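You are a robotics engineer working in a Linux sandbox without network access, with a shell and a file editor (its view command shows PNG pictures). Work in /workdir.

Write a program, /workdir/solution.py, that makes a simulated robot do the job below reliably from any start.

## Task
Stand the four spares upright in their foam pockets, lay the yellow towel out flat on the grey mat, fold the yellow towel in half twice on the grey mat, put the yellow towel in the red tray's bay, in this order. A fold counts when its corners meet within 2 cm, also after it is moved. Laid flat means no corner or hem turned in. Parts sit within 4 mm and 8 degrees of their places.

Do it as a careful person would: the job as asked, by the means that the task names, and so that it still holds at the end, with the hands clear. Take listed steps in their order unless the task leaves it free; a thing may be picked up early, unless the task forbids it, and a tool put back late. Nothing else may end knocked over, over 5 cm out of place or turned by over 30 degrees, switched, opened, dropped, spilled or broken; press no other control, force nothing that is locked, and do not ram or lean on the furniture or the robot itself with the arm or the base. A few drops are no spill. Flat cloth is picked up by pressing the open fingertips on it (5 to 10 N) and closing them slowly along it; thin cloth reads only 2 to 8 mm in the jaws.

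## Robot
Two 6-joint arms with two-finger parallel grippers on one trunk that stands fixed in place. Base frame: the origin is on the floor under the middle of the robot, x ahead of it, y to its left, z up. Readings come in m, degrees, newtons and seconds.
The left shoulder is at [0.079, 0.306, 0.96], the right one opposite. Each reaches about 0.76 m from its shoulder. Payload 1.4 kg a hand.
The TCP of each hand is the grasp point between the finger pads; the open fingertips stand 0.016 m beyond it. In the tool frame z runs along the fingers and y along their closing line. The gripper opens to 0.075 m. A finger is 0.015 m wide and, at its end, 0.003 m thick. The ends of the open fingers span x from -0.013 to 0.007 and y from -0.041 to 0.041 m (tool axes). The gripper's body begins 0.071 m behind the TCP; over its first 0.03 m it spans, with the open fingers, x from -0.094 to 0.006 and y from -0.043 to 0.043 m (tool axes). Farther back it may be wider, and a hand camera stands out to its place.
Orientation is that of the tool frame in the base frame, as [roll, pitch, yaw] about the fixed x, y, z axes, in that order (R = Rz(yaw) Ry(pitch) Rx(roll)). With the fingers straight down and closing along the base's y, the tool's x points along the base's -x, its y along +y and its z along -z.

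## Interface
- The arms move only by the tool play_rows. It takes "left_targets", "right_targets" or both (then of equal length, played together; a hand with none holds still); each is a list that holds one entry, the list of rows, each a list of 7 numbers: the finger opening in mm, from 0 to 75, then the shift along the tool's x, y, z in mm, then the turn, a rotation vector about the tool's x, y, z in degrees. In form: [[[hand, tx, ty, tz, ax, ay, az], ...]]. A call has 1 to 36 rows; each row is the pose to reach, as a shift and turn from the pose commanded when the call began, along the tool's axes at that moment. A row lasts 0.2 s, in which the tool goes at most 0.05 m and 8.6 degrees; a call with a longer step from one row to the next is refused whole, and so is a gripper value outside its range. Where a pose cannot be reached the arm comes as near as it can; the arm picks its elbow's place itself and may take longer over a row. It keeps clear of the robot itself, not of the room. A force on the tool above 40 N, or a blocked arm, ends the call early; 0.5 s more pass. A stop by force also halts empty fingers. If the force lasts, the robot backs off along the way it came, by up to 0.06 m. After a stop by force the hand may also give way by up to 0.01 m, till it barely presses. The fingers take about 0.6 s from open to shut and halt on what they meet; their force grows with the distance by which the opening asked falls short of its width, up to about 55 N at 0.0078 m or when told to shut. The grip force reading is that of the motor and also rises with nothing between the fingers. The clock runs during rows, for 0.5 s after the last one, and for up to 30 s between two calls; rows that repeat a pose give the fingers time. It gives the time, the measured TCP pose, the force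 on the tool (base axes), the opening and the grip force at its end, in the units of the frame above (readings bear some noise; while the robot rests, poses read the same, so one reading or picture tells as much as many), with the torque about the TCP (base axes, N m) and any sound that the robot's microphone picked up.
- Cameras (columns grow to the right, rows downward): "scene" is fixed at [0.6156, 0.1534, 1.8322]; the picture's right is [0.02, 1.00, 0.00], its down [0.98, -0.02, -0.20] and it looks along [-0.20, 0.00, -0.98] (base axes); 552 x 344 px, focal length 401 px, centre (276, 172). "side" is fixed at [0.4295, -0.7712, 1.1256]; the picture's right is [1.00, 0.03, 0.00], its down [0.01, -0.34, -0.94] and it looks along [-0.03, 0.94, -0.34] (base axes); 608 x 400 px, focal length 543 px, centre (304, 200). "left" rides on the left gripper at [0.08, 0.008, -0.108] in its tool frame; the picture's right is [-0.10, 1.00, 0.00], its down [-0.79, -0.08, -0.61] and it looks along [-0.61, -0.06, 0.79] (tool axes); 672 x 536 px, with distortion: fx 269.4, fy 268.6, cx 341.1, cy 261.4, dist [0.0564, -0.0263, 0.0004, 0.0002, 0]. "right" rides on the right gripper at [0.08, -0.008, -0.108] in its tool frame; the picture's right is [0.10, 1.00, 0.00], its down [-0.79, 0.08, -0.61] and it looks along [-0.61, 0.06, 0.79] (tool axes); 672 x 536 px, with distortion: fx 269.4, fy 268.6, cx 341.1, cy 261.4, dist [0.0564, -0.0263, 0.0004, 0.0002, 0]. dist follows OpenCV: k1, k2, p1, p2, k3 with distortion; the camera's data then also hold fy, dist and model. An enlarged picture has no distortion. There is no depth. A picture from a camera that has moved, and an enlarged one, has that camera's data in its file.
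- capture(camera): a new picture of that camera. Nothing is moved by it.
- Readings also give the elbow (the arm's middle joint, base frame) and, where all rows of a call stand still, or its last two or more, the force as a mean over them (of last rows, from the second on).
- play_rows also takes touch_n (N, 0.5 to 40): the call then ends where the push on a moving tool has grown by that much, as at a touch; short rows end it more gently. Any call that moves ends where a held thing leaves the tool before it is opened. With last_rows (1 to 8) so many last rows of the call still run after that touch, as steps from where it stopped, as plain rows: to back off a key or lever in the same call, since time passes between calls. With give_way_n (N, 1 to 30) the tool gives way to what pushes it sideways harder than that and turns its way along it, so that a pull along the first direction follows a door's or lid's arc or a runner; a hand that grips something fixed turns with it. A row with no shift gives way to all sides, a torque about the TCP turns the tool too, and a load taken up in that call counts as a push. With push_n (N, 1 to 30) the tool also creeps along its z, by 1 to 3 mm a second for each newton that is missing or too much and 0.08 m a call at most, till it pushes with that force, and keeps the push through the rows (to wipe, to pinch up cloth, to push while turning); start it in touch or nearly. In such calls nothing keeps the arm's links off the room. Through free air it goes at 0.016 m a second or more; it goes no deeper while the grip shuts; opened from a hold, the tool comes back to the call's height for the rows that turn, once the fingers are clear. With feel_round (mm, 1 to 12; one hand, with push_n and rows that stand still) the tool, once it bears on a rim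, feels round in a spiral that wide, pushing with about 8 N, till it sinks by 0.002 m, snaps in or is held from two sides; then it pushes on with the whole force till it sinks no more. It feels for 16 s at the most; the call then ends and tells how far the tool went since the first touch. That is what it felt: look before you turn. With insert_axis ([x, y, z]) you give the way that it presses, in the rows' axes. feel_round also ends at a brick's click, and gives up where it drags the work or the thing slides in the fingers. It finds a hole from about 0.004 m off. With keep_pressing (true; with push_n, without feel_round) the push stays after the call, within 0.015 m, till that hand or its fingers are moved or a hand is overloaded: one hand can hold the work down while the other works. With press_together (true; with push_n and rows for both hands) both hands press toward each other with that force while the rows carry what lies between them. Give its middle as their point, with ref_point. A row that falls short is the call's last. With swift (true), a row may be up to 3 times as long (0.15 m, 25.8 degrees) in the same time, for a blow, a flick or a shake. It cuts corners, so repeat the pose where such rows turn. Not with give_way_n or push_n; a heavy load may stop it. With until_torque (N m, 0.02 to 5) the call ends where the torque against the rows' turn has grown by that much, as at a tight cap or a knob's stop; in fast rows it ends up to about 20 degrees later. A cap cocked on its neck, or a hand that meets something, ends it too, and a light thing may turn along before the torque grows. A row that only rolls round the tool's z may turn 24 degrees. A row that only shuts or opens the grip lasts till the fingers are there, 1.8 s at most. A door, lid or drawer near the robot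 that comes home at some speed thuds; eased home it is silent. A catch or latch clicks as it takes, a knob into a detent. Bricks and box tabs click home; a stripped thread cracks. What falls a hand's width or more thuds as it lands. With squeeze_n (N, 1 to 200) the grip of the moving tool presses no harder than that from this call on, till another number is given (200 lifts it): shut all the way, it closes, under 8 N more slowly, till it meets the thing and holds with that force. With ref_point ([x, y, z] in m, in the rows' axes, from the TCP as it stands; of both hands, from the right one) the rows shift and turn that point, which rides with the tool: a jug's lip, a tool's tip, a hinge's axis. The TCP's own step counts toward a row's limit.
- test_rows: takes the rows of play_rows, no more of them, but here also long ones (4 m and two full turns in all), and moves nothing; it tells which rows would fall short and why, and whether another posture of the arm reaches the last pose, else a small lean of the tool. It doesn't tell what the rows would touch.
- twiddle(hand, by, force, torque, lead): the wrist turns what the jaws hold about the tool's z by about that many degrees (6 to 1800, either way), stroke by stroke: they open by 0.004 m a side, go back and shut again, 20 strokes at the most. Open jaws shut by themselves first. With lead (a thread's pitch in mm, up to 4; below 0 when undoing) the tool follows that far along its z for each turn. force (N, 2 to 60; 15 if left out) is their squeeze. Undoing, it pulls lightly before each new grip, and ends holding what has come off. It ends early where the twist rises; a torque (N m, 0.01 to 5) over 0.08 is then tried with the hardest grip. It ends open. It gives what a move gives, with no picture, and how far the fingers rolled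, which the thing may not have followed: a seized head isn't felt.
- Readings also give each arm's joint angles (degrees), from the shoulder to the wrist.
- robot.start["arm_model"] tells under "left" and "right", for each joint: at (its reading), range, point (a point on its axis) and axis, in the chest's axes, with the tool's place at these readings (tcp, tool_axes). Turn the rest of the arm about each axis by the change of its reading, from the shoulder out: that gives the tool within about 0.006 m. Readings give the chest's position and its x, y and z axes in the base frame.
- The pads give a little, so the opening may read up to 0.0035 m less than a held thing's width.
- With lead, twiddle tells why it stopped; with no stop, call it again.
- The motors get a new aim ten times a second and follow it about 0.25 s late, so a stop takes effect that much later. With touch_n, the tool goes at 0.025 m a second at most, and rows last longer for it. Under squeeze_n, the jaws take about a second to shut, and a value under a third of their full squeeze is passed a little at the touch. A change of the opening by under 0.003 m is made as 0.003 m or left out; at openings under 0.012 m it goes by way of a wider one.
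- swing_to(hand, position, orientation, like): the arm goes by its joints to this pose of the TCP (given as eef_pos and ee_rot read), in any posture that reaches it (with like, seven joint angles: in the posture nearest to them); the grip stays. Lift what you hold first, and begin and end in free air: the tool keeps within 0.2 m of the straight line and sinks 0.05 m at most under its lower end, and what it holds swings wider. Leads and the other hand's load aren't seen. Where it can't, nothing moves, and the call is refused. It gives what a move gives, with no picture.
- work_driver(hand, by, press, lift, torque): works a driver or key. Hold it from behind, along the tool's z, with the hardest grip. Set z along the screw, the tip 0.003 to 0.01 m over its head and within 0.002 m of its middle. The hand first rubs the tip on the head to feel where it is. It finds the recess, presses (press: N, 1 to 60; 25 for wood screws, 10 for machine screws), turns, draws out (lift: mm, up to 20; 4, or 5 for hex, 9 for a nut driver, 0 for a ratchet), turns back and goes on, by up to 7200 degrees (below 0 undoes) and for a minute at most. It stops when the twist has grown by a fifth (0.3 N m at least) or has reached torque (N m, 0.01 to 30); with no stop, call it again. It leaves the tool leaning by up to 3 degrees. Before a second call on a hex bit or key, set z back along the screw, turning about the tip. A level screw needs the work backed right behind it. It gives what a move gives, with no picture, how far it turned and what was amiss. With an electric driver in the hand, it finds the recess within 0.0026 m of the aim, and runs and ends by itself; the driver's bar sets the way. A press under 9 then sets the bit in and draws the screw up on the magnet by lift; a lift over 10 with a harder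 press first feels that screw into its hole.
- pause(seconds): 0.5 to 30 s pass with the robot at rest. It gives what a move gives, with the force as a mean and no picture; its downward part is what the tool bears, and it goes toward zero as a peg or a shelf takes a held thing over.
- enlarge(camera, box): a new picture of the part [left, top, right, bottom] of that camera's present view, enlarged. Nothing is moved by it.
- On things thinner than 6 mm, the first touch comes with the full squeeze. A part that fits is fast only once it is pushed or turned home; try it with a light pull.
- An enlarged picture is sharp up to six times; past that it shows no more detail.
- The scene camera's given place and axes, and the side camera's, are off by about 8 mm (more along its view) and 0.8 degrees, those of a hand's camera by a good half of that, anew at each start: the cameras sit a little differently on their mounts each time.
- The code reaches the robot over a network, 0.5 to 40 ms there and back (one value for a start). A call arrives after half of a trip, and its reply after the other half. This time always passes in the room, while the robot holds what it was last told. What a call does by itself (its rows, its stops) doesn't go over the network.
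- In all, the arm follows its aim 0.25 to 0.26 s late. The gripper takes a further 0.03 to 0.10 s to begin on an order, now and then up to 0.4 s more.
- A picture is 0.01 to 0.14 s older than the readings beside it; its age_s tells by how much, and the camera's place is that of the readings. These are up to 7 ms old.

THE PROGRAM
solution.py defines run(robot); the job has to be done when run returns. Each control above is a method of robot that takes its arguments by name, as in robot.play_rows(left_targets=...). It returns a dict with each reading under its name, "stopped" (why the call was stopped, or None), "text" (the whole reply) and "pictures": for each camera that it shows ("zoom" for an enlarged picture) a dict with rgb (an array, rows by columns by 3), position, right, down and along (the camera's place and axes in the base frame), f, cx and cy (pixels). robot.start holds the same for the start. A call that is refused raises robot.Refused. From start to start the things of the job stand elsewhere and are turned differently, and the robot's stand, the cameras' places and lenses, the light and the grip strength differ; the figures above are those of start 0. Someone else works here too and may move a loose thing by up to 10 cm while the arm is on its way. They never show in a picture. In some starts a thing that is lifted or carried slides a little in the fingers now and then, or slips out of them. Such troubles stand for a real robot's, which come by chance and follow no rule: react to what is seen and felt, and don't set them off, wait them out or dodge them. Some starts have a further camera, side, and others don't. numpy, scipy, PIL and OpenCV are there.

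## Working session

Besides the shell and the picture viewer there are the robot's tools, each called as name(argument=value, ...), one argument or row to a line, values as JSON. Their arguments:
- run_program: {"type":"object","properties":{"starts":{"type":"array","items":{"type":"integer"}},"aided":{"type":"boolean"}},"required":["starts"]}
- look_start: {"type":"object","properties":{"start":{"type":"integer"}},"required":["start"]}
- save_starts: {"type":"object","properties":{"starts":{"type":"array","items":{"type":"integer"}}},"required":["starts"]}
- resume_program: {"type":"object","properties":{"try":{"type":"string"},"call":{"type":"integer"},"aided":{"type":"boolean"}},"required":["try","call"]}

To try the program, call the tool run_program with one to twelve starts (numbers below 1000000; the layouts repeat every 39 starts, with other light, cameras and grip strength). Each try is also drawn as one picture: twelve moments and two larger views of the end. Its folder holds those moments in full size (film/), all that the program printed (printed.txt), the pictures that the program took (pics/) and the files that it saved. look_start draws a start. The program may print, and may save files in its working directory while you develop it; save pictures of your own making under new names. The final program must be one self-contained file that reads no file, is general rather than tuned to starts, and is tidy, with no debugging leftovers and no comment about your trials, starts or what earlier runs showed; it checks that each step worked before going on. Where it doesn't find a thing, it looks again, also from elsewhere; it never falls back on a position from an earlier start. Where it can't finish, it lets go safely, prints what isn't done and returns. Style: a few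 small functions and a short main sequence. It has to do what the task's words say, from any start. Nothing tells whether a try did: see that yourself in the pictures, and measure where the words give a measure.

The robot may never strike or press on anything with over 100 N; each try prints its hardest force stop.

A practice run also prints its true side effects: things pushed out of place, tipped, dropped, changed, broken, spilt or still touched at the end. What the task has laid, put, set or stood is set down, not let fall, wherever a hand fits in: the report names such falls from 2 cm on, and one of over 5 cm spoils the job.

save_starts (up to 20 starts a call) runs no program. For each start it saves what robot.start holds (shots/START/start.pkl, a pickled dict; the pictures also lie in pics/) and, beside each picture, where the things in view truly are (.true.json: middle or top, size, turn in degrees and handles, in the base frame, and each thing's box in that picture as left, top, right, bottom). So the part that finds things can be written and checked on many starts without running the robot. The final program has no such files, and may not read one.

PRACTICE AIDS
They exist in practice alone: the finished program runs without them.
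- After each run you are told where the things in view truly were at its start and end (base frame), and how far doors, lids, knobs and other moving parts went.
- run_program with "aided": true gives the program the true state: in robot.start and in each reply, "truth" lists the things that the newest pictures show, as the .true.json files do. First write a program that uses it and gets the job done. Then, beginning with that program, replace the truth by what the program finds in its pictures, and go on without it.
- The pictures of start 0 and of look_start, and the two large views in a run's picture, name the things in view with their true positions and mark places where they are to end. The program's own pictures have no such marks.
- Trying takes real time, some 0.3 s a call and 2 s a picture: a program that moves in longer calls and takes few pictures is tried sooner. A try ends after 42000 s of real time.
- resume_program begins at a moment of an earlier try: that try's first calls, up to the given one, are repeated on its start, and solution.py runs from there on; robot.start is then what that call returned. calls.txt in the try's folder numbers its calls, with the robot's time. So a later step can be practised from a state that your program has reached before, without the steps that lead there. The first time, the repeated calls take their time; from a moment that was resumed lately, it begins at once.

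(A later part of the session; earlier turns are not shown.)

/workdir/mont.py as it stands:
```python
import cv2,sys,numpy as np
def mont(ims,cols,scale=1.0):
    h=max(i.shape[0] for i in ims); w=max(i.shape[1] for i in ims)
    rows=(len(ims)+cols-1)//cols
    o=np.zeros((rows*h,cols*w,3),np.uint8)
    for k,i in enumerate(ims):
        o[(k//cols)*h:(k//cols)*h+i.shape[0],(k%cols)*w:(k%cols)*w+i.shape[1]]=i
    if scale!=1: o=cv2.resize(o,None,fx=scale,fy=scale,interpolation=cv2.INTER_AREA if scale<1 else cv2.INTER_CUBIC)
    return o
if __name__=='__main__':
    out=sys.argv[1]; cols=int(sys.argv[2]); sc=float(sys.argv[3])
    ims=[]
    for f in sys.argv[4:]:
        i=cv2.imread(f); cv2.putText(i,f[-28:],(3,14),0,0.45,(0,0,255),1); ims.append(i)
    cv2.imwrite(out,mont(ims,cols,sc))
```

```bash
cd /workdir; cat src/j_towel.py src/k_folds.py src/l_main.py
```

```text
# ---------------------------------------------------------------- spreading the towel

DIAGONAL = norm(TOWEL_SIZE)
APART = 0.26  # the least distance at which the hands work together


def misses(rig, point):
    """How often a pinch near this point has failed since the last good one."""
    return sum(norm(point - missed) < 0.025 for missed in rig.missed)


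def try_pinches(rig, corner, *pinches):
    rig.missed.append(corner.point)
    take(rig, *pinches)
    rig.missed.clear()


def take_any_corner(rig, outline):
    """Takes the crisp corner that juts out most and has been missed least; returns the hand."""
    def rank(corner):
        return misses(rig, corner.point), corner.flaw + 20 * outline.bulk(corner.point)

    for corner in sorted(outline.corners()[:8], key=rank):
        pinch = min((corner_pinch(rig, hand, corner) for hand in HANDS), key=lambda way: way.cost)
        if pinch.cost < np.inf:
            try_pinches(rig, corner, pinch)
            return pinch.hand
    raise Trouble("no corner of the towel can be reached")


def take_second_corner(rig, holder, choose, outline=None):
    """While one hand holds the towel, the other takes the corner that choose finds; tells whether it did."""
    for _ in range(2):
        corner = choose(outline or see_towel(rig, [OTHER[holder]]))
        if not corner or norm((corner.point - rig.arm[holder].pose[0])[:2]) < APART:
            break
        try:
            take(rig, corner_pinch(rig, OTHER[holder], corner))
            return True
        except Trouble as trouble:
            note("TROUBLE", trouble)  #dbg
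            check_hold(rig, [holder])
            outline = None
    note("TROUBLE no second corner")  #dbg
    return False


def take_lowest_corner(rig, holder):
    """Hangs the towel from one hand, trails its lowest corner on the mat, and takes that with the other."""
    arm, way = rig.arm[holder], unit([0.22, 0.26 * SIDE[holder], 0])
    start = work_centre(rig) - 0.09 * X - 0.14 * SIDE[holder] * Y
    start[1] += SIDE[holder] * max(0.0, norm((start - arm.base)[:2]) - 0.62) * 1.2
    R = hand_down(way * SIDE[holder])

    def lowest(outline):
        return min(outline.corners(), key=lambda corner: corner.point @ way + 0.015 * min(corner.flaw, 4))

    rig.park([OTHER[holder]])
    for length in (DIAGONAL, 0.37):
        rise = [(at_height(arm.pose[0], max(arm.pose[0][2], TABLE + 0.15)), arm.aim[1]),
                (at_height(work_centre(rig), TABLE + 0.35), R), (start + (length + 0.015) * Z, R)]
        carry(rig, {holder: rise}, step=0.04)
        trail = ((0.08, 0.04), (0.2, 0.13), (0.36, 0.31))
        carry(rig, {holder: [(start + ahead * way + (length - down) * Z, R) for ahead, down in trail]})
        outline = see_towel(rig, [])
        note("trail", round(length, 2), round((arm.pose[0] - lowest(outline).point) @ way, 3), round(lowest(outline).flaw, 1))  #dbg
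        if (arm.pose[0] - lowest(outline).point) @ way > APART:
            break
    return take_second_corner(rig, holder, lowest, outline)


def long_hem(outline, end):
    """The corner whose long hem runs to this end of the towel's diagonal, with that hem's exposure."""
    found = []
    for corner in outline.corners():
        line = at_height(end - corner.point, 0)
        edge = max(corner.edges, key=lambda e: e @ line)
        if corner.flaw < 3.5 and 0.26 < norm(line) < 0.41 and edge @ unit(line) > 0.86 and line[0] > 0.07:
            found.append((outline.exposure(corner, edge), corner))
    note("hems", end, [(round(float(s), 2), c.point[:2].round(3).tolist()) for s, c in found])  #dbg
    return max(found, key=first, default=(0.7, None))


def take_upper_flap(rig, line):
    """Lays down the towel that hangs by its diagonal, and changes one grip for the corner of the upper flap.

    Returns the hand that kept its grip, and whether the other has the corner."""
    line.lay(0.2, 0.055, lean=0.35)
    outline = see_towel(rig, [])
    holder = max(HANDS, key=lambda hand: long_hem(outline, rig.arm[hand].pose[0])[0])
    rig.grip([OTHER[holder]], 0.03)
    return holder, take_second_corner(rig, holder, lambda seen: long_hem(seen, rig.arm[holder].pose[0])[1])


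def take_long_side(rig, outline):
    """Takes both ends of a long side if the towel lies nearly open; tells whether it did."""
    corners, pairs = outline.corners() if outline.area > 0.65 * np.prod(TOWEL_SIZE) else [], []
    for a, b in itertools.permutations(corners, 2):
        line = a.point - b.point
        if line[1] > 0.15 and -0.07 < norm(line) - TOWEL_SIZE[1] < 0.02 and misses(rig, a.point) < 2:
            along = {"left": max(a.edges, key=lambda e: -e @ line), "right": max(b.edges, key=lambda e: e @ line)}
            if min(-along["left"] @ unit(line), along["right"] @ unit(line)) > 0.88:
                pinches = [hem_pinch(rig, hand, corner, along[hand], camera=-along[hand])
                           for hand, corner in zip(HANDS, (a, b))]
                pairs.append((a.flaw + b.flaw + 3 * sum(pinch.cost for pinch in pinches), a, pinches))
    cost, corner, pinches = min(pairs, key=first, default=(np.inf, None, None))
    if cost < 12:
        try_pinches(rig, corner, *pinches)
    return cost < 12


class Line:
    """The towel hanging from both hands, pulled taut between them."""

    def __init__(self, rig):
        self.rig, self.centre = rig, work_centre(rig) - TOWEL_SIZE[0] / 2 * X
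        line = rig.arm["left"].pose[0] - rig.arm["right"].pose[0]
        square = turn(Z * (np.pi / 2 - bearing(line)))
        closings = {hand: unit(at_height(square @ rig.arm[hand].aim[1][:, 1], 0)) for hand in HANDS}
        self.turns = {hand: hand_down(c[0] * X if abs(c[0]) > 0.42 else c) for hand, c in closings.items()}
        self.span, top = max(0.22, norm(line) - 0.02), TOWEL_SIZE[0] + 0.02
        rising = {hand: (at_height(arm.pose[0], max(arm.pose[0][2], TABLE + 0.12)), arm.aim[1])
                  for hand, arm in rig.arm.items()}
        carry(rig, {hand: [rising[hand], self.pose(hand, -0.02, top)] for hand in HANDS})
        while self.span < DIAGONAL and self.gap() > self.span - 0.011:
            self.span += 0.022
            carry(rig, {hand: self.pose(hand, -0.02, top) for hand in HANDS})
        note("stretch", round(self.span, 3), round(self.gap(), 3), [np.degrees(bearing(R[:, 1])).round() for R in self.turns.values()])  #dbg
        self.span = self.gap() - 0.003

    def gap(self):
        return norm(self.rig.arm["left"].pose[0] - self.rig.arm["right"].pose[0])

    def pose(self, hand, ahead, height, lean=0.0):
        place = self.centre + [ahead, SIDE[hand] * self.span / 2, height]
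        return place, turn(-SIDE[hand] * lean * X) @ self.turns[hand]

    def lay(self, depth, end_height, lean=0.0):
        """Draws the hands away from the robot and down, so that cloth of this depth settles behind them."""
        way = [(-0.05, depth + 0.02), (0.01, depth - 0.015), (0.55 * depth, 0.48 * depth),
               (depth - 0.02, 0.022 + end_height, lean), (depth, end_height, lean)]
        carry(self.rig, {hand: [self.pose(hand, *point) for point in way] for hand in HANDS})


def find_long_side(rig, holder):
    """From a hold anywhere on the towel, works on until the hands hold a long side; returns its line."""
    failures = 0
    for _ in range(6):
        taken = take_lowest_corner(rig, holder)
        line = taken and Line(rig)
        if taken and line.span > 0.39:
            holder, taken = take_upper_flap(rig, line)
            line = taken and Line(rig)
            if taken and 0.29 < line.span < 0.385:
                return line
        if not taken:
            failures += 1
            if failures == 2:
                break
        elif 0.325 < line.span < 0.385:
            return line
        else:
            rig.grip([holder], 0.03)
            holder = OTHER[holder]
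    raise Trouble("no long side of the towel was found")


def spread_towel(rig, outline):
    """Hangs the towel up by a long side and lays it out on the mat."""
    line = Line(rig) if take_long_side(rig, outline) else find_long_side(rig, take_any_corner(rig, outline))
    line.lay(TOWEL_SIZE[0] - 0.02, 0.008)
    let_go(rig, {hand: X for hand in HANDS})


def lies_flat(rig, outline):
    """Whether the towel shows as its full rectangle, with four crisp corners and square to the robot."""
    box, corners = outline.box(), outline.corners()[:4]
    missing = max(min(norm(corner.point - point) for corner in corners) for point in box.corners())
    note("flat?", box.size, round(np.degrees(box.yaw), 1), round(outline.area / np.prod(TOWEL_SIZE), 3), round(missing, 4), [round(float(c.flaw), 1) for c in corners], rig.bench.mat.outside(outline.points).max().round(4), box.centre - work_centre(rig))  #dbg
    return (outline.area > 0.99 * np.prod(TOWEL_SIZE) and missing < 0.014 and corners[-1].flaw < 1.7
            and abs(box.yaw) < 0.14 and np.abs(box.size - TOWEL_SIZE - 0.006).max() < 0.014)


# ---------------------------------------------------------------- folding and stowing

def lay_over(rig, goals, across, layers, swing=0 * Z):
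    """Carries the held cloth across in an arch and lets go of it at the goals.

    The fingers come to point back along the cloth, so that its hem is not bent up."""
    ways, ends, reach, lean = {}, {}, P["reach%d" % layers], P["lean%d" % layers]
    for hand, (b, R) in goals.items():
        a = b - max(reach, (b - rig.arm[hand].pose[0]) @ across) * across
        arch = [(a + (b - a) * along + reach * up * Z + min(1, 2 * along) * swing, leaning(R, -across, lean * min(1, 1.4 * along)))
                for along, up in P["arch%d" % layers]]
        ways[hand] = [pose for pose in arch if (pose[0] - rig.arm[hand].pose[0]) @ across > 0]
        ends[hand] = b + P["end%d" % layers] * Z, leaning(R, -across, lean)
    carry(rig, ways, step=0.025)
    glance(rig, "arched")  #dbg
    for hand in goals:
        rig.look(hand)
    carry(rig, ends, step=0.01)
    rig.settle(ends, 0.004, 1)
    if LOOKS: [rig.look(hand) for hand in ends]; glance(rig, "placed"); note("   lean", [np.degrees(np.arcsin(-rig.arm[h].pose[1][:, 2] @ across)).round() for h in ends])  #dbg
    let_go(rig, {hand: across for hand in ends})
    glance(rig, "let go")  #dbg


def slide(rig, way):
    """Presses the left hand's fingertips on the towel and slides it along."""
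    rig.travel({"left": raised(way[0], 0.045)})
    rig.move({"left": way[0]}, step=0.012)
    glance(rig, "pressed")  #dbg
    rig.move({"left": way[1:]}, step=0.018, forces={"left": -P["patn"] * Z})
    if LOOKS: rig.look("left"); glance(rig, "slid")  #dbg
    rig.lift(["left"], 0.05, step=0.02)


def fold_away(rig, outline):
    """Lifts the near long side, draws the towel toward the robot, and lays that side on the far one."""
    ahead, left, _ = outline.box().axes.T
    near = {hand: outline.tip(SIDE[hand] * left - ahead) for hand in HANDS}
    pinches = [Pinch(rig, hand, outline.nearest(near[hand] - INSET * SIDE[hand] * left), ahead, SIDE[hand] * left,
                     tab=P["tab1"], steady=True) for hand in HANDS]
    take(rig, *pinches)
    span = norm(rig.arm["left"].pose[0] - rig.arm["right"].pose[0])
    drawn = np.array([max(0.24, rig.bench.mat.corners()[:, 0].min() - 0.045), work_centre(rig)[1], TABLE + 0.14])
    turns = {pinch.hand: hand_down(X * np.sign(pinch.closing[0])) for pinch in pinches}
    carry(rig, {hand: [(drawn + [out, SIDE[hand] * span / 2, 0], turns[hand]) for out in (0.07, 0)] for hand in HANDS},
          step=0.025)
    outline, goals = Outline(rig.overview(work_centre(rig) - 0.08 * X, 0.24)), {}
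    glance(rig, "drawn")  #dbg
    ends = {hand: outline.tip(SIDE[hand] * Y + 1.5 * X) for hand in HANDS}
    if abs(norm(ends["left"] - ends["right"]) - TOWEL_SIZE[1] - 0.006) > 0.02:
        raise Trouble("the towel's far corners are not in view")
    left = unit(ends["left"] - ends["right"])
    ahead, middle = np.cross(left, Z), at_height((ends["left"] + ends["right"]) / 2, TABLE)
    for hand in HANDS:
        goal = middle + (SIDE[hand] * (span / 2 + 0.002) + P["shear"]) * left - P["short1"][hand] * ahead
        goals[hand] = goal, turn(Z * bearing(ahead)) @ turns[hand]
        note("FOLD", hand, "start", rel(rig, near[hand]), "end", rel(rig, ends[hand]), "b", rel(rig, goal), "w", rig.arm[hand].width)  #dbg
    lay_over(rig, goals, ahead, 1)


def fold_across(rig, outline):
    """Folds the right end of the strip onto the left one, or first moves it away from the tray to make room."""
    ahead, left, _ = outline.box().axes.T
    start, end = (outline.nearest(outline.tip(ahead + side * left) - P["inset2"] * ahead) for side in (-1, 1))
    pinch = Pinch(rig, "left", start, left, layers=2, tab=P["tab2"], steady=True)
    if pinch.cost == np.inf:
        pinch = Pinch(rig, "left", start + 0.025 * left, left, layers=2)
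        (p, R), rig.arm["left"].opening = pinch.pose(), pinch.opening
        return slide(rig, [(p, R), (p + 0.018 * left, R)])
    take(rig, pinch)
    goal = at_height(end, TABLE) - P["short2"] * left + P["aside2"] * ahead
    note("FOLD left start", rel(rig, start), "end", rel(rig, end), "b", rel(rig, goal), "w", rig.arm["left"].width, "VARIANT", P["inset2"], P["swing2"], P["tab2"], P["aside2"])  #dbg
    lay_over(rig, {"left": (goal, hand_down(pinch.closing))}, left, 2, -P["swing2"] * ahead)


def corner_hold(box):
    """The pose in which the open fingers rest on the folded towel, in line with its loose corner, in its frame."""
    diagonal = unit([*box.size, 0])
    return np.r_[box.size / 2, 4 * LAYER] - (P["pat"] + 0.0375) * diagonal, hand_down(-diagonal)


def turn_bundle(rig, outline):
    """Presses on the folded towel and slides it round, so that the right hand reaches its loose corners."""
    arm, box, bench = rig.arm["left"], outline.box(), rig.bench
    goal = Rect([max(0.27, bench.mat.corners()[:, 0].min() + 0.015) + BUNDLE[1] / 2,
                 bench.tray.corners()[:, 1].max() + 0.04 + BUNDLE[0] / 2, TABLE], bench.bay.yaw + np.pi / 2, BUNDLE)
    way = [compose((at_height(box.centre + (goal.centre - box.centre) * shift, TABLE - 0.002),
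                    turn(Z * (box.yaw + (goal.yaw - box.yaw) * twist))), corner_hold(box))
           for shift, twist in ((0, 0), (0.25, 0), (0.5, 0.4), (0.75, 0.8), (1, 1))]
    arm.opening = 0.075
    slide(rig, [(p, turn(Z * np.pi) @ R) for p, R in way])


def stow(rig, outline):
    """Takes the folded towel by its four loose corners, hangs it over the bay and lays it in."""
    box, bay = outline.box(), rig.bench.bay
    ahead, left, _ = box.axes.T
    hem = outline.nearest(outline.tip(left - ahead) - P["inset3"] * left)
    pinch = Pinch(rig, "right", hem, ahead, -left, layers=4, tab=P["tab3"], steady=True)
    take(rig, pinch)
    length = at_height(box.point(box.size[0] / 2, 0) - pinch.pose(0)[0], 0)

    def arc(points):
        p, R = pinch.pose(0)
        return {"right": [(p + along * length + up * norm(length) * Z, R) for along, up in points]}

    carry(rig, arc(P["lifting"]), step=0.025)
    spin = turn(Z * (bay.yaw - box.yaw))
    pinch.hem = bay.point(P["goal3"], 0) + spin @ at_height(pinch.hem - box.centre, 0)
    pinch.inward, pinch.closing, length = spin @ pinch.inward, spin @ pinch.closing, spin @ length
    carry(rig, arc(P["laying"][:1]), step=0.025)
    if LOOKS: rig.look("right"); glance(rig, "hanging")  #dbg
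    carry(rig, arc(P["laying"][1:]), step=0.02)
    pinch.scoop = P["lean3"]
    undo(rig, pinch)
    if LOOKS: rig.look("right"); glance(rig, "left")  #dbg


# ---------------------------------------------------------------- the job

STRIP, BUNDLE = (0.141, 0.381), (0.144, 0.194)


def is_folded(outline, size):
    """Whether the towel shows as a full rectangle of this size; a layer that lies askew makes it larger."""
    box = outline.box()
    excess = np.sort(box.size) - size
    note("folded?", (excess * 1000).round(1), round(outline.area / np.prod(box.size), 3))  #dbg
    return excess.min() > -P["under"] and excess.max() < P["excess"] and outline.area > P["fill"] * np.prod(box.size)


def next_step(rig, outline, last):
    """The step that the towel needs as it lies after the last one, or None if it is done."""
    if last is stow and is_folded(outline, BUNDLE) and rig.bench.bay.outside(outline.points).max() < 0.004:
        return None
    if rig.bench.mat.outside(outline.points).max() < 0.003:
        if last in (fold_across, turn_bundle, stow) and is_folded(outline, BUNDLE):
            return stow if outline.box().size[0] > outline.box().size[1] else turn_bundle
        if last in (fold_away, fold_across) and is_folded(outline, STRIP):
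            return fold_across
        if lies_flat(rig, outline):
            return fold_away
    return spread_towel


def map_for_cloth(rig):
    wide = rig.overview(rig.bench.mat.centre, 0.5)
    rig.bench.follow(wide)
    rig.terrain = Terrain(rig.bench, rig.spares).including(rig.spares)
    rig.terrain.heap_up(wide, NAVY, 0.14)


def put_towel_away(rig):
    """Spreads, folds and stows the towel, and starts over where a look shows that a step has failed."""
    steps = [None]
    for _ in range(30):
        try:
            outline = see_towel(rig)
            map_for_cloth(rig)
            step = next_step(rig, outline, steps[-1])
            inspect(rig, steps[-1], outline)  #dbg
            if step is None:
                return True
            if rig.t > LIMIT - 100 * (step is spread_towel) or step.__name__ == P.get("until"): return outline  #dbg
            steps.append(spread_towel if steps[-3:] == [step] * 3 else step)
            note("STEP", steps[-1].__name__, rig.t)  #dbg
            steps[-1](rig, outline)
        except Trouble as trouble:
            print("Trying again:", trouble)
            note("TROUBLE", rig.t, trouble)  #dbg
            put_down(rig)
    return False
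```

```bash
cd /workdir; cat dev/aid.py; cat src/d_room.py; sed -n 1,100p src/c_arm.py
```

```text
LOOKS=True
def which(robot):
    import glob,json
    p=robot.start['pictures']; f=p.get('scene',p.get('zoom'))['position']
    for d in glob.glob('/workdir/shots/*/pics/000_scene.json'):
        if np.allclose(json.load(open(d))['position'],f,atol=1e-4): return int(d.split('/')[3])
def to_bench(rig,P):
    M=np.array(rig.truth['grey mat']['top']); return rig.bench.mat.centre+(np.array(P)-M)@rig.bench.mat.axes.T
def report(rig,o):
    b=o.box(); s=f"box {(b.size*1000).round()} at {((b.centre-rig.bench.mat.centre)[:2]*1000).round()} yaw {np.degrees(b.yaw):.1f} area {o.area/np.prod(TOWEL_SIZE):.3f}"
    t=getattr(rig,'truth',{}).get('yellow towel')
    if t:
        C=to_bench(rig,t['own_corners']); s+=f" TRUE {np.round((C-rig.bench.mat.centre)*1000).astype(int).tolist()} open {t['lies_open']} d01,12,23,30,02,13={[round(1000*norm((C[i]-C[j])[:2])) for i,j in ((0,1),(1,2),(2,3),(3,0),(0,2),(1,3))]}"
    note('TOWEL',rig.kept,rig.t,s)
def rel(rig,p): return np.round((p-rig.bench.mat.centre)*1000).astype(int).tolist()
def glance(rig,tag):
    rig.call('enlarge',camera='scene',box=[0,0,*rig.scene['rgb'].shape[1::-1]])
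    t=getattr(rig,'truth',{}).get('yellow towel')
    if t: note('GLANCE',tag,rig.t,rel(rig,to_bench(rig,t['own_corners'])),{h:(rel(rig,a.pose[0]),a.width) for h,a in rig.arm.items() if a.opening==0})
def true_part(rig,name):
    t=rig.truth[name]; return to_bench(rig,t['centre']),t
LIMIT=600; TRIALS=4; MIN_TRIALS=1; RNG=np.random.default_rng(); P=dict(gap=.007,press=7.0,push=3.0,scoop=.44,loose=.001,tab1=.018,shear=.006,short1={'left':.001,'right':.008},reach1=.235,arch1=((.2,.5),(.5,.48),(.78,.3),(.93,.15)),lean1=.5,end1=.011,
  inset2=.045,tab2=.030,short2=.015,aside2=0.0,swing2=0.0,reach2=.33,arch2=((.2,.3),(.5,.5),(.75,.38),(.93,.14)),lean2=.95,end2=.019,
  inset3=.028,tab3=.040,undo=.005,lean3=.78,goal3=0.008,lifting=((.2,.36),(.45,.8),(.55,1.38)),laying=((.95,1.38),(.95,1.05),(.85,.88),(.5,.58),(.1,.24),(0,.12)),pat=.024,patn=4.0,under=.012,excess=.022,fill=.86)
TN={'crimp box':'crimp box','flux jar':'flux jar','solder reel':'small solder reel','capacitor':'white run capacitor'}
def tell(rig,tag,spare=None):
    for s in [spare] if spare else rig.spares:
        t=getattr(rig,'truth',{}).get(TN[s.name]); line=f"{tag} {s.name} t={rig.t} "
        if s.pose: line+=f"at {s.pose[0].round(3)} tilt {np.degrees(tilt(s.pose[1][:,2])):.1f} seat {((s.pose[0]-s.seat(rig.bench.foam.pose)[0])*1000).round(1)} {s.seated}"
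        else: line+='NOT FOUND'
        if t and 'grey mat' in rig.truth:
            c=to_bench(rig,t['centre']); line+=f" | true tilt {t['tilt']} foot {t['foot_top_z'][0]}"
            line+=f" err {((s.pose[0]+s.pose[1][:,2]*(.003 if s.name=='capacitor' else 0)-c)*1000).round(1)}" if s.pose else f" at {c}"
        note('SPARE',line)
def trial_report(move,foam,toe,way,before,n):
    s,a=move.spare,move.arm; off,R=compose(inverse(s.seat(foam)),s.pose); w=move.target[1]@unit(toe); t=getattr(move.rig,'truth',{}).get(TN[s.name],{})
    note('TRIAL',s.name.split()[-1],'ok' if s.is_sunk(foam) else 'BAD',f"true {t.get('foot_top_z',[0])[0]} {t.get('tilt')} sq {s.squeeze} dirtool {np.degrees(bearing(a.pose[1].T@w)):.0f} dirout {np.degrees((bearing(w)-bearing(a.pose[0]-a.base)+np.pi)%(2*np.pi)-np.pi):.0f} n {n} dz {1000*(a.pose[0]-way[-1][0])[2]:.1f} off {(off*1000).round(1)} tilt {np.degrees(tilt(R[:,2])):.1f} yaw {np.degrees(np.arcsin(R[0,1])):.1f} slip {np.degrees(norm(angle_of(before[1].T@move.grasp[1])[:2])):.1f}")
def revive(robot,run,n):
    """A rig for a resumed try, from the n-th kept view of that run."""
    k=pickle.load(open(glob.glob(f'/workdir/runs/{run}/v{n:03d}_*.pkl')[0],'rb')); now=robot.start; r=copy.copy(robot)
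    class R:
        start=pickle.load(open(f"/workdir/shots/{run.split('start')[1]}/start.pkl",'rb'))
        def __getattr__(s,name): return getattr(robot,name)
    rig=Rig(R()); B=rig.bench=Bench.__new__(Bench); B.eye=k['bench']['eye']; rig.kept=n; rig.truth=k['truth']; rig.t=k['t']
    for name in ('mat','tray','board'): setattr(B,name,Rect(*k['bench'][name]))
    v=View(rig.scene,B.eye); B.grey=v.find_grey(B.mat.centre,0.42)
    for h,a in rig.arm.items():
        a.error=k['arms'][h]['error']; a.true=Chain(a.start,h,a.error[:12]); a.doubt=spread([.005]*6,[.002]*3,[.002]*3,[.0005]*3,[.002]*3)
    rig.call('pause',seconds=0.5)
    for h,a in rig.arm.items():
        p,Rm=a.command=raised(a.reading,0.005); a.opening=a.width
        rig.call('swing_to',hand=h,position=(p-FINGERTIP*Rm[:,2]).tolist(),like=a.angles,orientation=Rotation.from_matrix(Rm).as_euler('xyz',degrees=True).tolist()); a.aim=a.pose; a.q_seen=a.q
    rig.terrain=Terrain(B,rig.spares); return rig
VARIANTS=[]
def inspect(rig,last,outline):
    t=getattr(rig,'truth',{}).get('yellow towel')
    if t and last in (fold_away,fold_across,turn_bundle,stow):
        C=to_bench(rig,t['own_corners']); D=[norm((a-b)[:2]) for a,b in itertools.combinations(C,2)]
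        if last is fold_away: rig.overview(outline.box().centre,0.21)
        else: rig.overview(outline.box().centre,0.125)
        note('SPREAD',last.__name__,rig.kept,[round(1000*d) for d in sorted(D)][:2 if max(D)>.15 else 6],{k:P[k] for k in (VARIANTS[0] if VARIANTS else ())})
    if last is fold_away and VARIANTS: VARIANTS.append(VARIANTS.pop(0)); P.update(VARIANTS[0])


# ---------------------------------------------------------------- room for the hands

@functools.cache
def hand_points(opening):
    """Points on the outside of a hand, in tool axes from the middle between its fingertips."""
    points = [[0.087 + a, b, -0.133 + c] for a, b, c in 0.017 * np.r_[np.eye(3), -np.eye(3)]]
    points += [[x, 0, -0.135] for x in (0.02, 0.045)]
    for up in (0.0, 0.008, 0.016, 0.026, 0.04, 0.056, 0.071):
        back, thick = np.interp(up, [0, 0.04, 0.058, 0.071], [0.009, 0.04, 0.06, 0.094]), 0.003 + 0.54 * up
        for x in np.linspace(0.007, -back, 2 + int(back / 0.012)):
            points += [[x, side * (opening / 2 + t), -up] for side in (-1, 1) for t in (0, thick / 2, thick)]
    points += [[x, y, -0.08] for x in (-0.094, -0.044, 0.006) for y in (-0.043, 0, 0.043)]
    points += [[-0.044 + 0.035 * a, 0.035 * b, -up] for a, b, _ in map(heading, range(6)) for up in (0.13, 0.19)]
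    return np.array(points)


class Terrain:
    """A map of the heights on the bench."""

    STEP, MIDDLE, SIZE = 0.002, np.array([0.5, 0.1, TABLE]), (1.0, 1.6)

    def __init__(self, bench, spares):
        self.grid = level_grid(self.MIDDLE, self.SIZE, self.STEP)
        self.table = Rect(bench.mat.point(TABLE_SHIFT, 0), bench.mat.yaw, TABLE_SIZE)
        walled = np.abs(self.table.local(self.grid)[..., 1]) > TABLE_SIZE[1] / 2 + 0.01
        self.tops = np.where(walled, TABLE + 0.17, TABLE).astype(np.float32)
        for rect in (bench.board, bench.tray, bench.foam, bench.bay, Rect(DECK_TOP * Z, 0, DECK_SIZE)):
            self.cover(rect.corners(), rect.centre[2])
        for spare in spares:
            self.cover(placed(bench.foam.pose, section(spare.size + 0.005) + spare.pocket * Y), POCKET_FLOOR)

    def cells(self, points):
        cells = np.rint((np.asarray(points)[..., :2] - self.grid[0, 0, :2]) / self.STEP).astype(np.int32)
        return np.clip(cells, 0, np.subtract(self.tops.shape, 1), dtype=np.int32)

    def cover(self, points, top):
        cv2.fillConvexPoly(self.tops, cv2.convexHull(self.cells(points)[:, ::-1].copy()), float(top))

    def heap_up(self, view, colour, height):
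        """Adds the heaps of cloth of this colour that a view shows."""
        mask = (view.classes_at(view.project(self.grid + 0.015 * Z)) & colour > 0).astype(np.uint8)
        mask = cv2.morphologyEx(mask, cv2.MORPH_CLOSE, np.ones((5, 5)))
        depth = cv2.distanceTransform(cv2.morphologyEx(mask, cv2.MORPH_OPEN, np.ones((13, 13))), cv2.DIST_L2, 3)
        self.tops = np.maximum(self.tops, TABLE + np.minimum(height, np.sqrt(depth * self.STEP * 2.2 * height)))

    def including(self, spares):
        terrain = copy.copy(self)
        terrain.tops = self.tops.copy()
        for points in (placed(spare.pose, spare.hull) for spare in spares if spare.pose):
            terrain.cover(points, points[:, 2].max())
        return terrain

    def at(self, points):
        cells = self.cells(points)
        return self.tops[cells[..., 0], cells[..., 1]]

    def gaps(self, points, margin=0.0):
        """How high points are above the highest ground within a margin."""
        shifts = margin * np.array([X, Y, -X, -Y]) if margin else [0.0]
        return points[..., 2] - np.max([self.at(points + shift) for shift in shifts], 0)

    def hides(self, points):
        return self.gaps(points, 0.006) < -0.004


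# ---------------------------------------------------------------- arms

JOINTS = [0, 1, 3, 4, 5, 6]
BACKLASH = np.radians([0.22, 0.0, 0.0, 0.2, 0.0, 0.47])
SLACK = np.radians([0.3, 1.32, 0.95, 0.8, 0.5, 0.5]) + BACKLASH  # how far a joint trails its command
STIFFNESS = np.array([80.0, 80.0, 80.0, 10.0, 10.0, 10.0])       # N m per radian


class Chain:
    """The kinematics of one arm, up to the middle between its fingertips."""

    def __init__(self, start, hand, error=np.zeros(12)):
        model, chest = start["arm_model"][hand], np.array(start["chest position"])
        points, axes = np.array(model["point"])[JOINTS] + chest, np.array(model["axis"])[JOINTS]
        tool = Rotation.from_matrix(np.transpose(model["tool_axes"])).as_matrix()
        self.home = np.radians(model["at"])[JOINTS] - error[:6]
        self.range = np.radians(model["range"])[JOINTS].T
        self.safe = self.range + np.radians([[1, 1, 20, 1, 1, 1], [-1] * 6])
        self.easy = self.range + np.radians([[4, 4, 30, 4, 4, 4], [-4] * 6])
        self.tip = shifted((model["tcp"] + chest + FINGERTIP * tool[:, 2], tool), error[6:], points[0])
        self.points = np.array([shifted((p, tool), error[6:], points[0])[0] for p in points])
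        self.axes = np.array([turn(error[9:]) @ unit(a) for a in axes])

    def pose(self, q):
        """The fingertip pose at these joint angles, and its Jacobian."""
        R, t, points, axes = np.eye(3), np.zeros(3), [], []
        for point, axis, angle in zip(self.points, self.axes, q - self.home):
            points.append(R @ point + t)
            axes.append(R @ axis)
            R = R @ turn(axis * angle)
            t = points[-1] - R @ point
        p = R @ self.tip[0] + t
        return (p, R @ self.tip[1]), np.c_[np.cross(axes, p - points), axes].T

    def solve(self, goal, q=None, limits=None):
        """Joint angles that reach the goal's position and, as nearly as the arm can, its orientation."""
        low, high = self.easy if limits is None else limits
        q = np.clip(self.guess(goal) if q is None else q, low, high)
        for weights in np.repeat([[1.0, 0.02], [1.0, 0.007]], 3, axis=1):
            for _ in range(30):
                (p, R), J = self.pose(q)
                error = np.r_[weights * np.r_[goal[0] - p, angle_of(goal[1] @ R.T)], np.zeros(6)]
                slopes = np.r_[J * weights[:, None], 0.07 * weights[3] * np.eye(6)]
                step = lsq_linear(slopes, error, (low - q, high - q), "bvls").x
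                q = q + step * min(1, 0.3 / (np.abs(step).max() + 1e-9))
                if np.abs(step).max() < 3e-4:
                    break
        return q

    def guess(self, goal):
        q = np.radians([0.0, 45, 80, 50, 90, 0])
        q[0] = bearing(goal[0] - self.points[0]) * self.axes[0, 2]
        (_, R), J = self.pose(q)
        q[5] = angle_of(goal[1] @ R.T) @ J[3:, 5]
        return q


class Arm:
    """One arm: its readings, what it was last told, and what its camera has shown of its errors."""

    def __init__(self, start, hand):
        self.start, self.hand = start, hand
        self.stated = self.true = Chain(start, hand)
        self.base = self.stated.points[0]
        # Errors of the six joints, of the base's pose and of the camera's mount.
        self.error = np.zeros(18)
        self.doubt = spread([0.015] + [0.035] * 5, [0.015, 0.015, 0.004], [0.004, 0.004, 0.012],
                            [0.005] * 3, [0.006] * 3)
        self.play, self.strain, self.sag = np.zeros(6), np.zeros(6), np.radians([0, -0.22, -0.25, 0, 0, 0])
        self.read(start)
        self.command, self.aim, self.q_seen = self.reading, self.pose, self.q
        self.opening, self.grey = 0.075, None

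    def read(self, reply):
        R = Rotation.from_euler("xyz", reply[self.hand + "_ee_rot"], degrees=True).as_matrix()
        self.reading = reply[self.hand + "_eef_pos"] + FINGERTIP * R[:, 2], R
        self.angles = [float(angle) for angle in reply[self.hand + "_joint angles"]]
        self.q = self.stated.solve(self.reading, np.radians(self.angles)[JOINTS], self.stated.range) - self.play
        self.pose = self.true.pose(self.q)[0]
        self.width, self.squeeze = reply[self.hand + "_grip_width"], reply[self.hand + "_gripper_force"]
        self.force = np.array(reply[self.hand + "_force"])

    def nearest(self, goal):
        """The pose that the arm would take for this goal."""
        return self.true.pose(self.true.solve(goal))[0]

    def reaches(self, goal, slant=0.02):
        p, R = self.nearest(goal)
        return norm(p - goal[0]) < 0.002 and norm(angle_of(R @ goal[1].T)) < slant

    def commands(self, path, forces):
        """Poses to command so that the soft joints follow the path and press with these forces."""
        lag = self.stated.solve(self.command, self.q, self.stated.range) - self.q - self.strain - self.sag
        lag = np.clip(lag, -1.6 * SLACK, 1.6 * SLACK)
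        low, high, poses = np.minimum(-SLACK, lag), np.maximum(SLACK, lag), []
        for before, q, force in zip([self.q] + path, path, forces):
            lag = np.clip(lag + 12 * (q - before), low, high)
            self.strain = self.true.pose(q)[1][:3].T @ force / STIFFNESS
```

```bash
cd /workdir; ls runs | tail -30; for s in 12 13 51 41; do echo "== $s"; grep -E "^(flat\?|STEP|TROUBLE|stretch|trail)" runs/026*start$s/log.txt | cut -c1-200; done
```

```text
018_start9
019_start1
020_start16
021_start16
022_start16
023_start16
024_start0
024_start1
024_start10
024_start12
024_start14
024_start17
024_start2
024_start3
024_start5
024_start6
024_start7
024_start9
026_start12
026_start13
026_start17
026_start2
026_start41
026_start45
026_start48
026_start51
026_start6
026_start80
026_start84
026_start9
== 12
flat? [0.1602 0.2438] 21.0 0.238 0.1485 [1.4, 1.5, 1.8, 1.8] -0.0749 [-0.0994 -0.0534  0.003 ]
STEP spread_towel 18.5
trail 0.46 0.349 0.8
stretch 0.463 0.46 [np.float64(88.0), np.float64(180.0)]
stretch 0.391 0.364 [np.float64(115.0), np.float64(180.0)]
flat? [0.2784 0.3771] -0.4 0.98 0.027 [1.0, 1.2, 1.2, 3.2] -0.0196 [ 0.012  -0.0048  0.003 ]
STEP spread_towel 134.6
stretch 0.333 0.32 [np.float64(0.0), np.float64(180.0)]
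flat? [0.2801 0.3747] 3.7 0.982 0.0241 [0.6, 0.9, 1.1, 1.2] -0.0194 [0.0024 0.0022 0.003 ]
STEP spread_towel 171.7
stretch 0.36 0.336 [np.float64(0.0), np.float64(180.0)]
flat? [0.2806 0.3776] 2.8 0.995 0.0187 [0.9, 1.1, 1.1, 1.1] -0.0197 [ 0.0016 -0.0003  0.003 ]
STEP spread_towel 210.0
stretch 0.339 0.325 [np.float64(0.0), np.float64(180.0)]
flat? [0.2813 0.3715] 2.4 0.964 0.0555 [0.8, 1.7, 2.3, 2.4] -0.0106 [ 0.0111 -0.0001  0.003 ]
STEP spread_towel 247.3
trail 0.46 0.354 0.8
stretch 0.464 0.455 [np.float64(81.0), np.float64(110.0)]
stretch 0.366 0.35 [np.float64(0.0), np.float64(82.0)]
flat? [0.2817 0.3783] 6.9 0.976 0.0179 [0.8, 1.0, 1.1, 1.1] 0.0029 [ 0.0113 -0.007   0.003 ]
== 13
flat? [0.1609 0.243 ] 22.1 0.233 0.1136 [1.1, 1.1, 1.5, 1.6] -0.0746 [ 0.0231 -0.0479  0.003 ]
STEP spread_towel 18.5
trail 0.46 0.337 1.7
stretch 0.468 0.454 [np.float64(180.0), np.float64(96.0)]
stretch 0.331 0.319 [np.float64(180.0), np.float64(180.0)]
flat? [0.2769 0.3788] -0.3 0.983 0.0283 [0.7, 0.9, 1.2, 1.3] -0.0296 [0.0115 0.0051 0.003 ]
STEP spread_towel 116.9
stretch 0.362 0.348 [np.float64(0.0), np.float64(180.0)]
flat? [0.28   0.3777] 2.2 0.99 0.0145 [0.6, 0.9, 1.1, 1.4] -0.0144 [ 0.0008 -0.0062  0.003 ]
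STEP spread_towel 154.2
stretch 0.356 0.345 [np.float64(0.0), np.float64(180.0)]
flat? [0.2774 0.3783] 1.0 0.99 0.0111 [0.8, 0.9, 0.9, 1.3] -0.0284 [ 0.0102 -0.0037  0.003 ]
STEP spread_towel 191.1
stretch 0.358 0.344 [np.float64(0.0), np.float64(180.0)]
flat? [0.2772 0.3774] 0.6 0.996 0.0147 [0.8, 0.9, 1.0, 2.4] -0.0255 [0.0076 0.0078 0.003 ]
STEP spread_towel 228.8
stretch 0.383 0.356 [np.float64(0.0), np.float64(180.0)]
flat? [0.2788 0.3747] -2.7 0.991 0.0148 [0.8, 0.8, 1.0, 1.9] -0.0112 [-0.0016  0.0051  0.003 ]
STEP spread_towel 273.2
stretch 0.357 0.345 [np.float64(0.0), np.float64(180.0)]
flat? [0.2745 0.3772] -0.4 0.979 0.0195 [0.9, 1.0, 1.0, 2.7] -0.0259 [0.0064 0.0037 0.003 ]
STEP spread_towel 309.3
stretch 0.36 0.348 [np.float64(0.0), np.float64(180.0)]
flat? [0.2758 0.3798] 5.2 1.002 0.0137 [0.8, 1.1, 1.2, 1.9] -0.0349 [ 0.0271 -0.0111  0.003 ]
== 51
flat? [0.1622 0.242 ] 23.2 0.24 0.1081 [1.2, 1.5, 1.6, 2.2] -0.0737 [-0.0957 -0.0564  0.003 ]
STEP spread_towel 19.4
trail 0.46 0.319 0.9
stretch 0.474 0.462 [np.float64(89.0), np.float64(180.0)]
stretch 0.363 0.351 [np.float64(180.0), np.float64(180.0)]
flat? [0.277 0.379] 0.6 0.99 0.038 [0.9, 1.1, 1.2, 2.8] -0.0289 [ 0.0064 -0.0039  0.003 ]
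STEP spread_towel 128.8
stretch 0.326 0.311 [np.float64(0.0), np.float64(180.0)]
flat? [0.2778 0.3752] 3.0 0.979 0.0273 [0.8, 0.8, 1.1, 1.9] -0.0314 [-0.002   0.0081  0.003 ]
STEP spread_towel 166.3
stretch 0.355 0.327 [np.float64(0.0), np.float64(180.0)]
flat? [0.2796 0.3741] 1.3 0.983 0.0431 [0.8, 0.8, 1.1, 1.2] -0.0393 [-0.0079  0.011   0.003 ]
STEP spread_towel 204.6
stretch 0.315 0.299 [np.float64(0.0), np.float64(180.0)]
flat? [0.2776 0.3745] 2.8 0.963 0.0382 [0.7, 0.7, 0.8, 1.3] -0.027 [0.0024 0.0113 0.003 ]
STEP spread_towel 241.9
stretch 0.319 0.305 [np.float64(0.0), np.float64(180.0)]
flat? [0.2769 0.3688] -1.8 0.874 0.0534 [0.7, 0.8, 0.9, 1.1] -0.0335 [0.0002 0.0211 0.003 ]
STEP spread_towel 278.9
stretch 0.298 0.282 [np.float64(0.0), np.float64(180.0)]
flat? [0.2822 0.3174] 1.6 0.83 0.0188 [0.9, 0.9, 1.0, 1.6] -0.0301 [ 0.0005 -0.0025  0.003 ]
STEP spread_towel 316.0
stretch 0.299 0.286 [np.float64(0.0), np.float64(180.0)]
flat? [0.2808 0.3708] -2.6 0.92 0.0615 [0.7, 0.9, 1.0, 1.9] -0.0274 [0.0023 0.0318 0.003 ]
== 41
flat? [0.1582 0.2423] 21.2 0.228 0.1487 [1.3, 1.5, 1.5, 1.6] -0.0758 [ 0.0139 -0.0502  0.003 ]
STEP spread_towel 20.7
trail 0.46 0.211 2.3
trail 0.37 0.338 1.3
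TROUBLE the towel is not where it was seen
TROUBLE the towel is not where it was seen
TROUBLE no second corner
trail 0.46 0.208 2.4
trail 0.37 0.182 2.4
TROUBLE no second corner
TROUBLE 105.4 no long side of the towel was found
flat? [0.1698 0.3044] -14.7 0.341 0.1321 [0.8, 0.9, 1.8, 2.5] -0.0504 [-0.0101 -0.0019  0.003 ]
STEP spread_towel 121.7
trail 0.46 0.273 1.8
stretch 0.41 0.396 [np.float64(66.0), np.float64(102.0)]
stretch 0.339 0.327 [np.float64(78.0), np.float64(180.0)]
flat? [0.2255 0.3839] -3.2 0.788 0.0175 [0.6, 1.0, 1.0, 1.1] -0.0823 [0.0353 0.0022 0.003 ]
STEP spread_towel 241.8
stretch 0.354 0.337 [np.float64(0.0), np.float64(180.0)]
flat? [0.2792 0.3759] 3.4 0.981 0.0136 [0.6, 0.8, 0.8, 0.9] -0.0206 [ 0.0035 -0.0091  0.003 ]
STEP spread_towel 281.5
stretch 0.365 0.348 [np.float64(0.0), np.float64(180.0)]
flat? [0.2787 0.3768] 2.0 0.987 0.0088 [0.7, 0.9, 1.0, 1.1] -0.041 [ 0.0167 -0.0027  0.003 ]
```

```bash
cd /workdir; cat dev/bundle.py; for s in 12 13 51 41; do echo "== $s"; grep -E "^(TOWEL|flat\?)" runs/026*start$s/log.txt | grep -B1 "^flat" | grep TOWEL | cut -c1-260; done
```

```text
import sys,pickle,glob,cv2,numpy as np
sys.path[:0]=['/workdir']
from mont import mont
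for _f in sorted(glob.glob('/workdir/src/[a-z]_*.py')): exec(compile(open(_f).read(),_f,'exec'))
# usage: bundle.py cols half(mm) run:ids  -> top-down rectified crop around towel with true corners
cols=int(sys.argv[1]); half=int(sys.argv[2])/1000; ims=[]; N=440
for spec in sys.argv[3:]:
    d,ids=spec.split(':')
    for n in ids.split(','):
        k=pickle.load(open(glob.glob(f'runs/{d}/v{int(n):03d}_*.pkl')[0],'rb')); v=View(k['picture'],k['pose'])
        t=k['truth']['yellow towel']; mat=Rect(*k['bench']['mat']); M=np.array(k['truth']['grey mat']['top'])
        tb=lambda P: mat.centre+(np.array(P)-M)@mat.axes.T
        c=tb(t['centre']); g=np.linspace(half,-half,N); G=np.stack(np.meshgrid(g,g,indexing='ij'),-1); G=np.dstack([G[...,0]+c[0],G[...,1]+c[1],np.full((N,N),0.748)])
        px=v.project(G).astype(np.float32); im=cv2.remap(v.rgb,px[...,0],px[...,1],cv2.INTER_CUBIC)[...,::-1]; im=np.clip(im*min(3,240/np.percentile(im,99)),0,255).astype(np.uint8).copy()
        for i,p in enumerate(tb(t['own_corners'])):
            q=v.on_level(v.project(p[None]),0.748)[0]; u=(c[1]+half-q[1])/2/half*N; w=(c[0]+half-q[0])/2/half*N
            cv2.circle(im,(int(u),int(w)),2,[(255,0,0),(0,160,0),(0,0,255),(255,0,255)][i],-1)
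        cv2.putText(im,f"{d.split('start')[-1]}:{n} t={k['t']}",(3,14),0,0.45,(0,0,255),1); ims.append(im)
cv2.imwrite('v/a.png',mont(ims,cols))
== 12
TOWEL 21 18.5 box [160. 244.] at [-46. -37.] yaw 21.0 area 0.238 TRUE [[-47, 73, 3], [9, -20, 4], [-30, -164, 3], [-12, 49, 30]] open 0.26 d01,12,23,30,02,13=[109, 149, 214, 43, 238, 72]
TOWEL 31 134.6 box [278. 377.] at [66. 12.] yaw -0.4 area 0.980 TRUE [[-69, -174, 3], [205, -170, 3], [207, 195, 3], [-54, 183, 25]] open 0.98 d01,12,23,30,02,13=[274, 365, 261, 357, 461, 438]
TOWEL 37 171.7 box [280. 375.] at [56. 18.] yaw 3.7 area 0.982 TRUE [[202, -156, 13], [-64, -175, 6], [-88, 190, 22], [184, 211, 5]] open 0.98 d01,12,23,30,02,13=[267, 366, 273, 368, 452, 459]
TOWEL 43 210.0 box [281. 378.] at [55. 16.] yaw 2.8 area 0.995 TRUE [[-69, -178, 3], [204, -161, 3], [186, 209, 3], [-87, 190, 24]] open 1.0 d01,12,23,30,02,13=[274, 371, 274, 369, 464, 456]
TOWEL 49 247.3 box [281. 372.] at [65. 16.] yaw 2.4 area 0.964 TRUE [[212, -157, 9], [-11, -134, 3], [-70, 184, 26], [198, 203, 12]] open 0.96 d01,12,23,30,02,13=[225, 323, 269, 360, 443, 397]
TOWEL 57 354.2 box [282. 378.] at [65.  9.] yaw 6.9 area 0.976 TRUE [[-42, -193, 3], [226, -157, 3], [185, 198, 3], [-91, 182, 3]] open 0.98 d01,12,23,30,02,13=[271, 358, 277, 378, 452, 465]
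== 13
TOWEL 17 18.5 box [161. 243.] at [-45. -37.] yaw 22.1 area 0.233 TRUE [[-48, 73, 3], [9, -20, 4], [-28, -164, 3], [-12, 49, 30]] open 0.26 d01,12,23,30,02,13=[109, 149, 214, 43, 238, 72]
TOWEL 25 116.9 box [277. 379.] at [-57.  15.] yaw -0.3 area 0.983 TRUE [[79, 175, 31], [-188, 203, 3], [-191, -175, 3], [83, -162, 3]] open 0.99 d01,12,23,30,02,13=[268, 378, 274, 337, 442, 455]
TOWEL 29 154.2 box [280. 378.] at [-68.   5.] yaw 2.2 area 0.990 TRUE [[-210, 188, 3], [65, 190, 11], [78, -177, 3], [-188, -187, 3]] open 0.99 d01,12,23,30,02,13=[275, 367, 266, 376, 465, 454]
TOWEL 33 191.1 box [277. 378.] at [-58.   7.] yaw 1.0 area 0.990 TRUE [[68, 193, 18], [-192, 193, 3], [-186, -184, 6], [83, -173, 16]] open 0.98 d01,12,23,30,02,13=[260, 377, 269, 366, 455, 458]
TOWEL 37 228.8 box [277. 377.] at [-61.  17.] yaw 0.6 area 0.996 TRUE [[-192, 203, 3], [67, 196, 19], [77, -167, 10], [-193, -174, 3]] open 0.99 d01,12,23,30,02,13=[259, 363, 270, 377, 457, 452]
TOWEL 41 273.2 box [279. 375.] at [-70.  19.] yaw -2.7 area 0.991 TRUE [[66, 196, 21], [-188, 212, 14], [-213, -162, 3], [62, -173, 10]] open 0.99 d01,12,23,30,02,13=[255, 375, 275, 369, 454, 459]
TOWEL 45 309.3 box [275. 377.] at [-62.  15.] yaw -0.4 area 0.979 TRUE [[-192, 204, 3], [71, 188, 22], [68, -173, 12], [-193, -173, 3]] open 0.99 d01,12,23,30,02,13=[263, 361, 261, 377, 458, 447]
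TOWEL 49 345.9 box [276. 380.] at [-41.   1.] yaw 5.2 area 1.002 TRUE [[70, 196, 22], [-192, 177, 3], [-155, -197, 3], [112, -173, 12]] open 1.0 d01,12,23,30,02,13=[263, 376, 268, 371, 453, 464]
== 51
TOWEL 25 19.4 box [162. 242.] at [-45. -37.] yaw 23.2 area 0.240 TRUE [[-48, 73, 3], [9, -20, 4], [-27, -164, 3], [-12, 49, 30]] open 0.26 d01,12,23,30,02,13=[109, 149, 214, 43, 238, 72]
TOWEL 33 128.8 box [277. 379.] at [57. 15.] yaw 0.6 area 0.990 TRUE [[-72, -175, 3], [199, -164, 4], [196, 200, 3], [-70, 183, 27]] open 1.0 d01,12,23,30,02,13=[271, 364, 266, 358, 461, 439]
TOWEL 37 166.3 box [278. 375.] at [49. 26.] yaw 3.0 area 0.979 TRUE [[195, -147, 12], [-71, -165, 4], [-92, 186, 27], [177, 221, 3]] open 0.98 d01,12,23,30,02,13=[267, 353, 271, 368, 440, 459]
TOWEL 41 204.6 box [280. 374.] at [43. 29.] yaw 1.3 area 0.983 TRUE [[-86, -161, 3], [188, -154, 3], [177, 217, 3], [-80, 177, 48]] open 0.98 d01,12,23,30,02,13=[274, 371, 260, 338, 460, 426]
TOWEL 45 241.9 box [278. 374.] at [53. 29.] yaw 2.8 area 0.963 TRUE [[200, -146, 9], [-66, -163, 4], [-79, 172, 42], [182, 222, 5]] open 0.97 d01,12,23,30,02,13=[266, 336, 265, 368, 423, 458]
TOWEL 49 278.9 box [277. 369.] at [51. 40.] yaw -1.8 area 0.874 TRUE [[-91, -140, 3], [185, -145, 7], [167, 223, 4], [-73, 127, 10]] open 0.88 d01,12,23,30,02,13=[276, 368, 258, 267, 445, 374]
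TOWEL 53 316.0 box [282. 317.] at [51. 17.] yaw 1.6 area 0.830 TRUE [[196, -132, 12], [-70, -145, 3], [-81, 115, 3], [190, 125, 7]] open 0.83 d01,12,23,30,02,13=[266, 261, 271, 257, 371, 376]
TOWEL 59 358.0 box [281. 371.] at [53. 50.] yaw -2.6 area 0.920 TRUE [[-93, -125, 3], [182, -138, 7], [187, 231, 3], [-83, 184, 7]] open 0.93 d01,12,23,30,02,13=[275, 369, 275, 309, 453, 417]
== 41
TOWEL 17 20.7 box [158. 242.] at [-45. -36.] yaw 21.2 area 0.228 TRUE [[-47, 74, 3], [9, -20, 4], [-31, -164, 3], [-11, 49, 30]] open 0.26 d01,12,23,30,02,13=[109, 149, 214, 43, 238, 72]
TOWEL 27 121.7 box [170. 304.] at [-69.  12.] yaw -14.7 area 0.341 TRUE [[-67, -56, 3], [-178, -59, 3], [-110, 136, 15], [-140, 52, 5]] open 0.37 d01,12,23,30,02,13=[111, 206, 89, 131, 196, 118]
TOWEL 35 241.8 box [226. 384.] at [-24.  16.] yaw -3.2 area 0.788 TRUE [[-145, -156, 4], [37, -169, 24], [41, 195, 16], [-110, 212, 11]] open 0.8 d01,12,23,30,02,13=[183, 364, 152, 369, 398, 408]
TOWEL 39 281.5 box [279. 376.] at [-55.   5.] yaw 3.4 area 0.981 TRUE [[91, -171, 11], [-173, -188, 6], [-201, 186, 4], [75, 194, 6]] open 0.98 d01,12,23,30,02,13=[265, 376, 276, 366, 462, 456]
TOWEL 43 320.8 box [279. 377.] at [-42.  11.] yaw 2.0 area 0.987 TRUE [[-168, -180, 3], [105, -167, 7], [87, 201, 6], [-181, 196, 3]] open 0.99 d01,12,23,30,02,13=[274, 368, 268, 376, 459, 462]
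```

```bash
cd /workdir; python dev/bundle.py 4 230 026_start12:31,37,43,49 026_start13:25,29,33,37 026_start51:33,37,41,45
```

```text
(no output)
```

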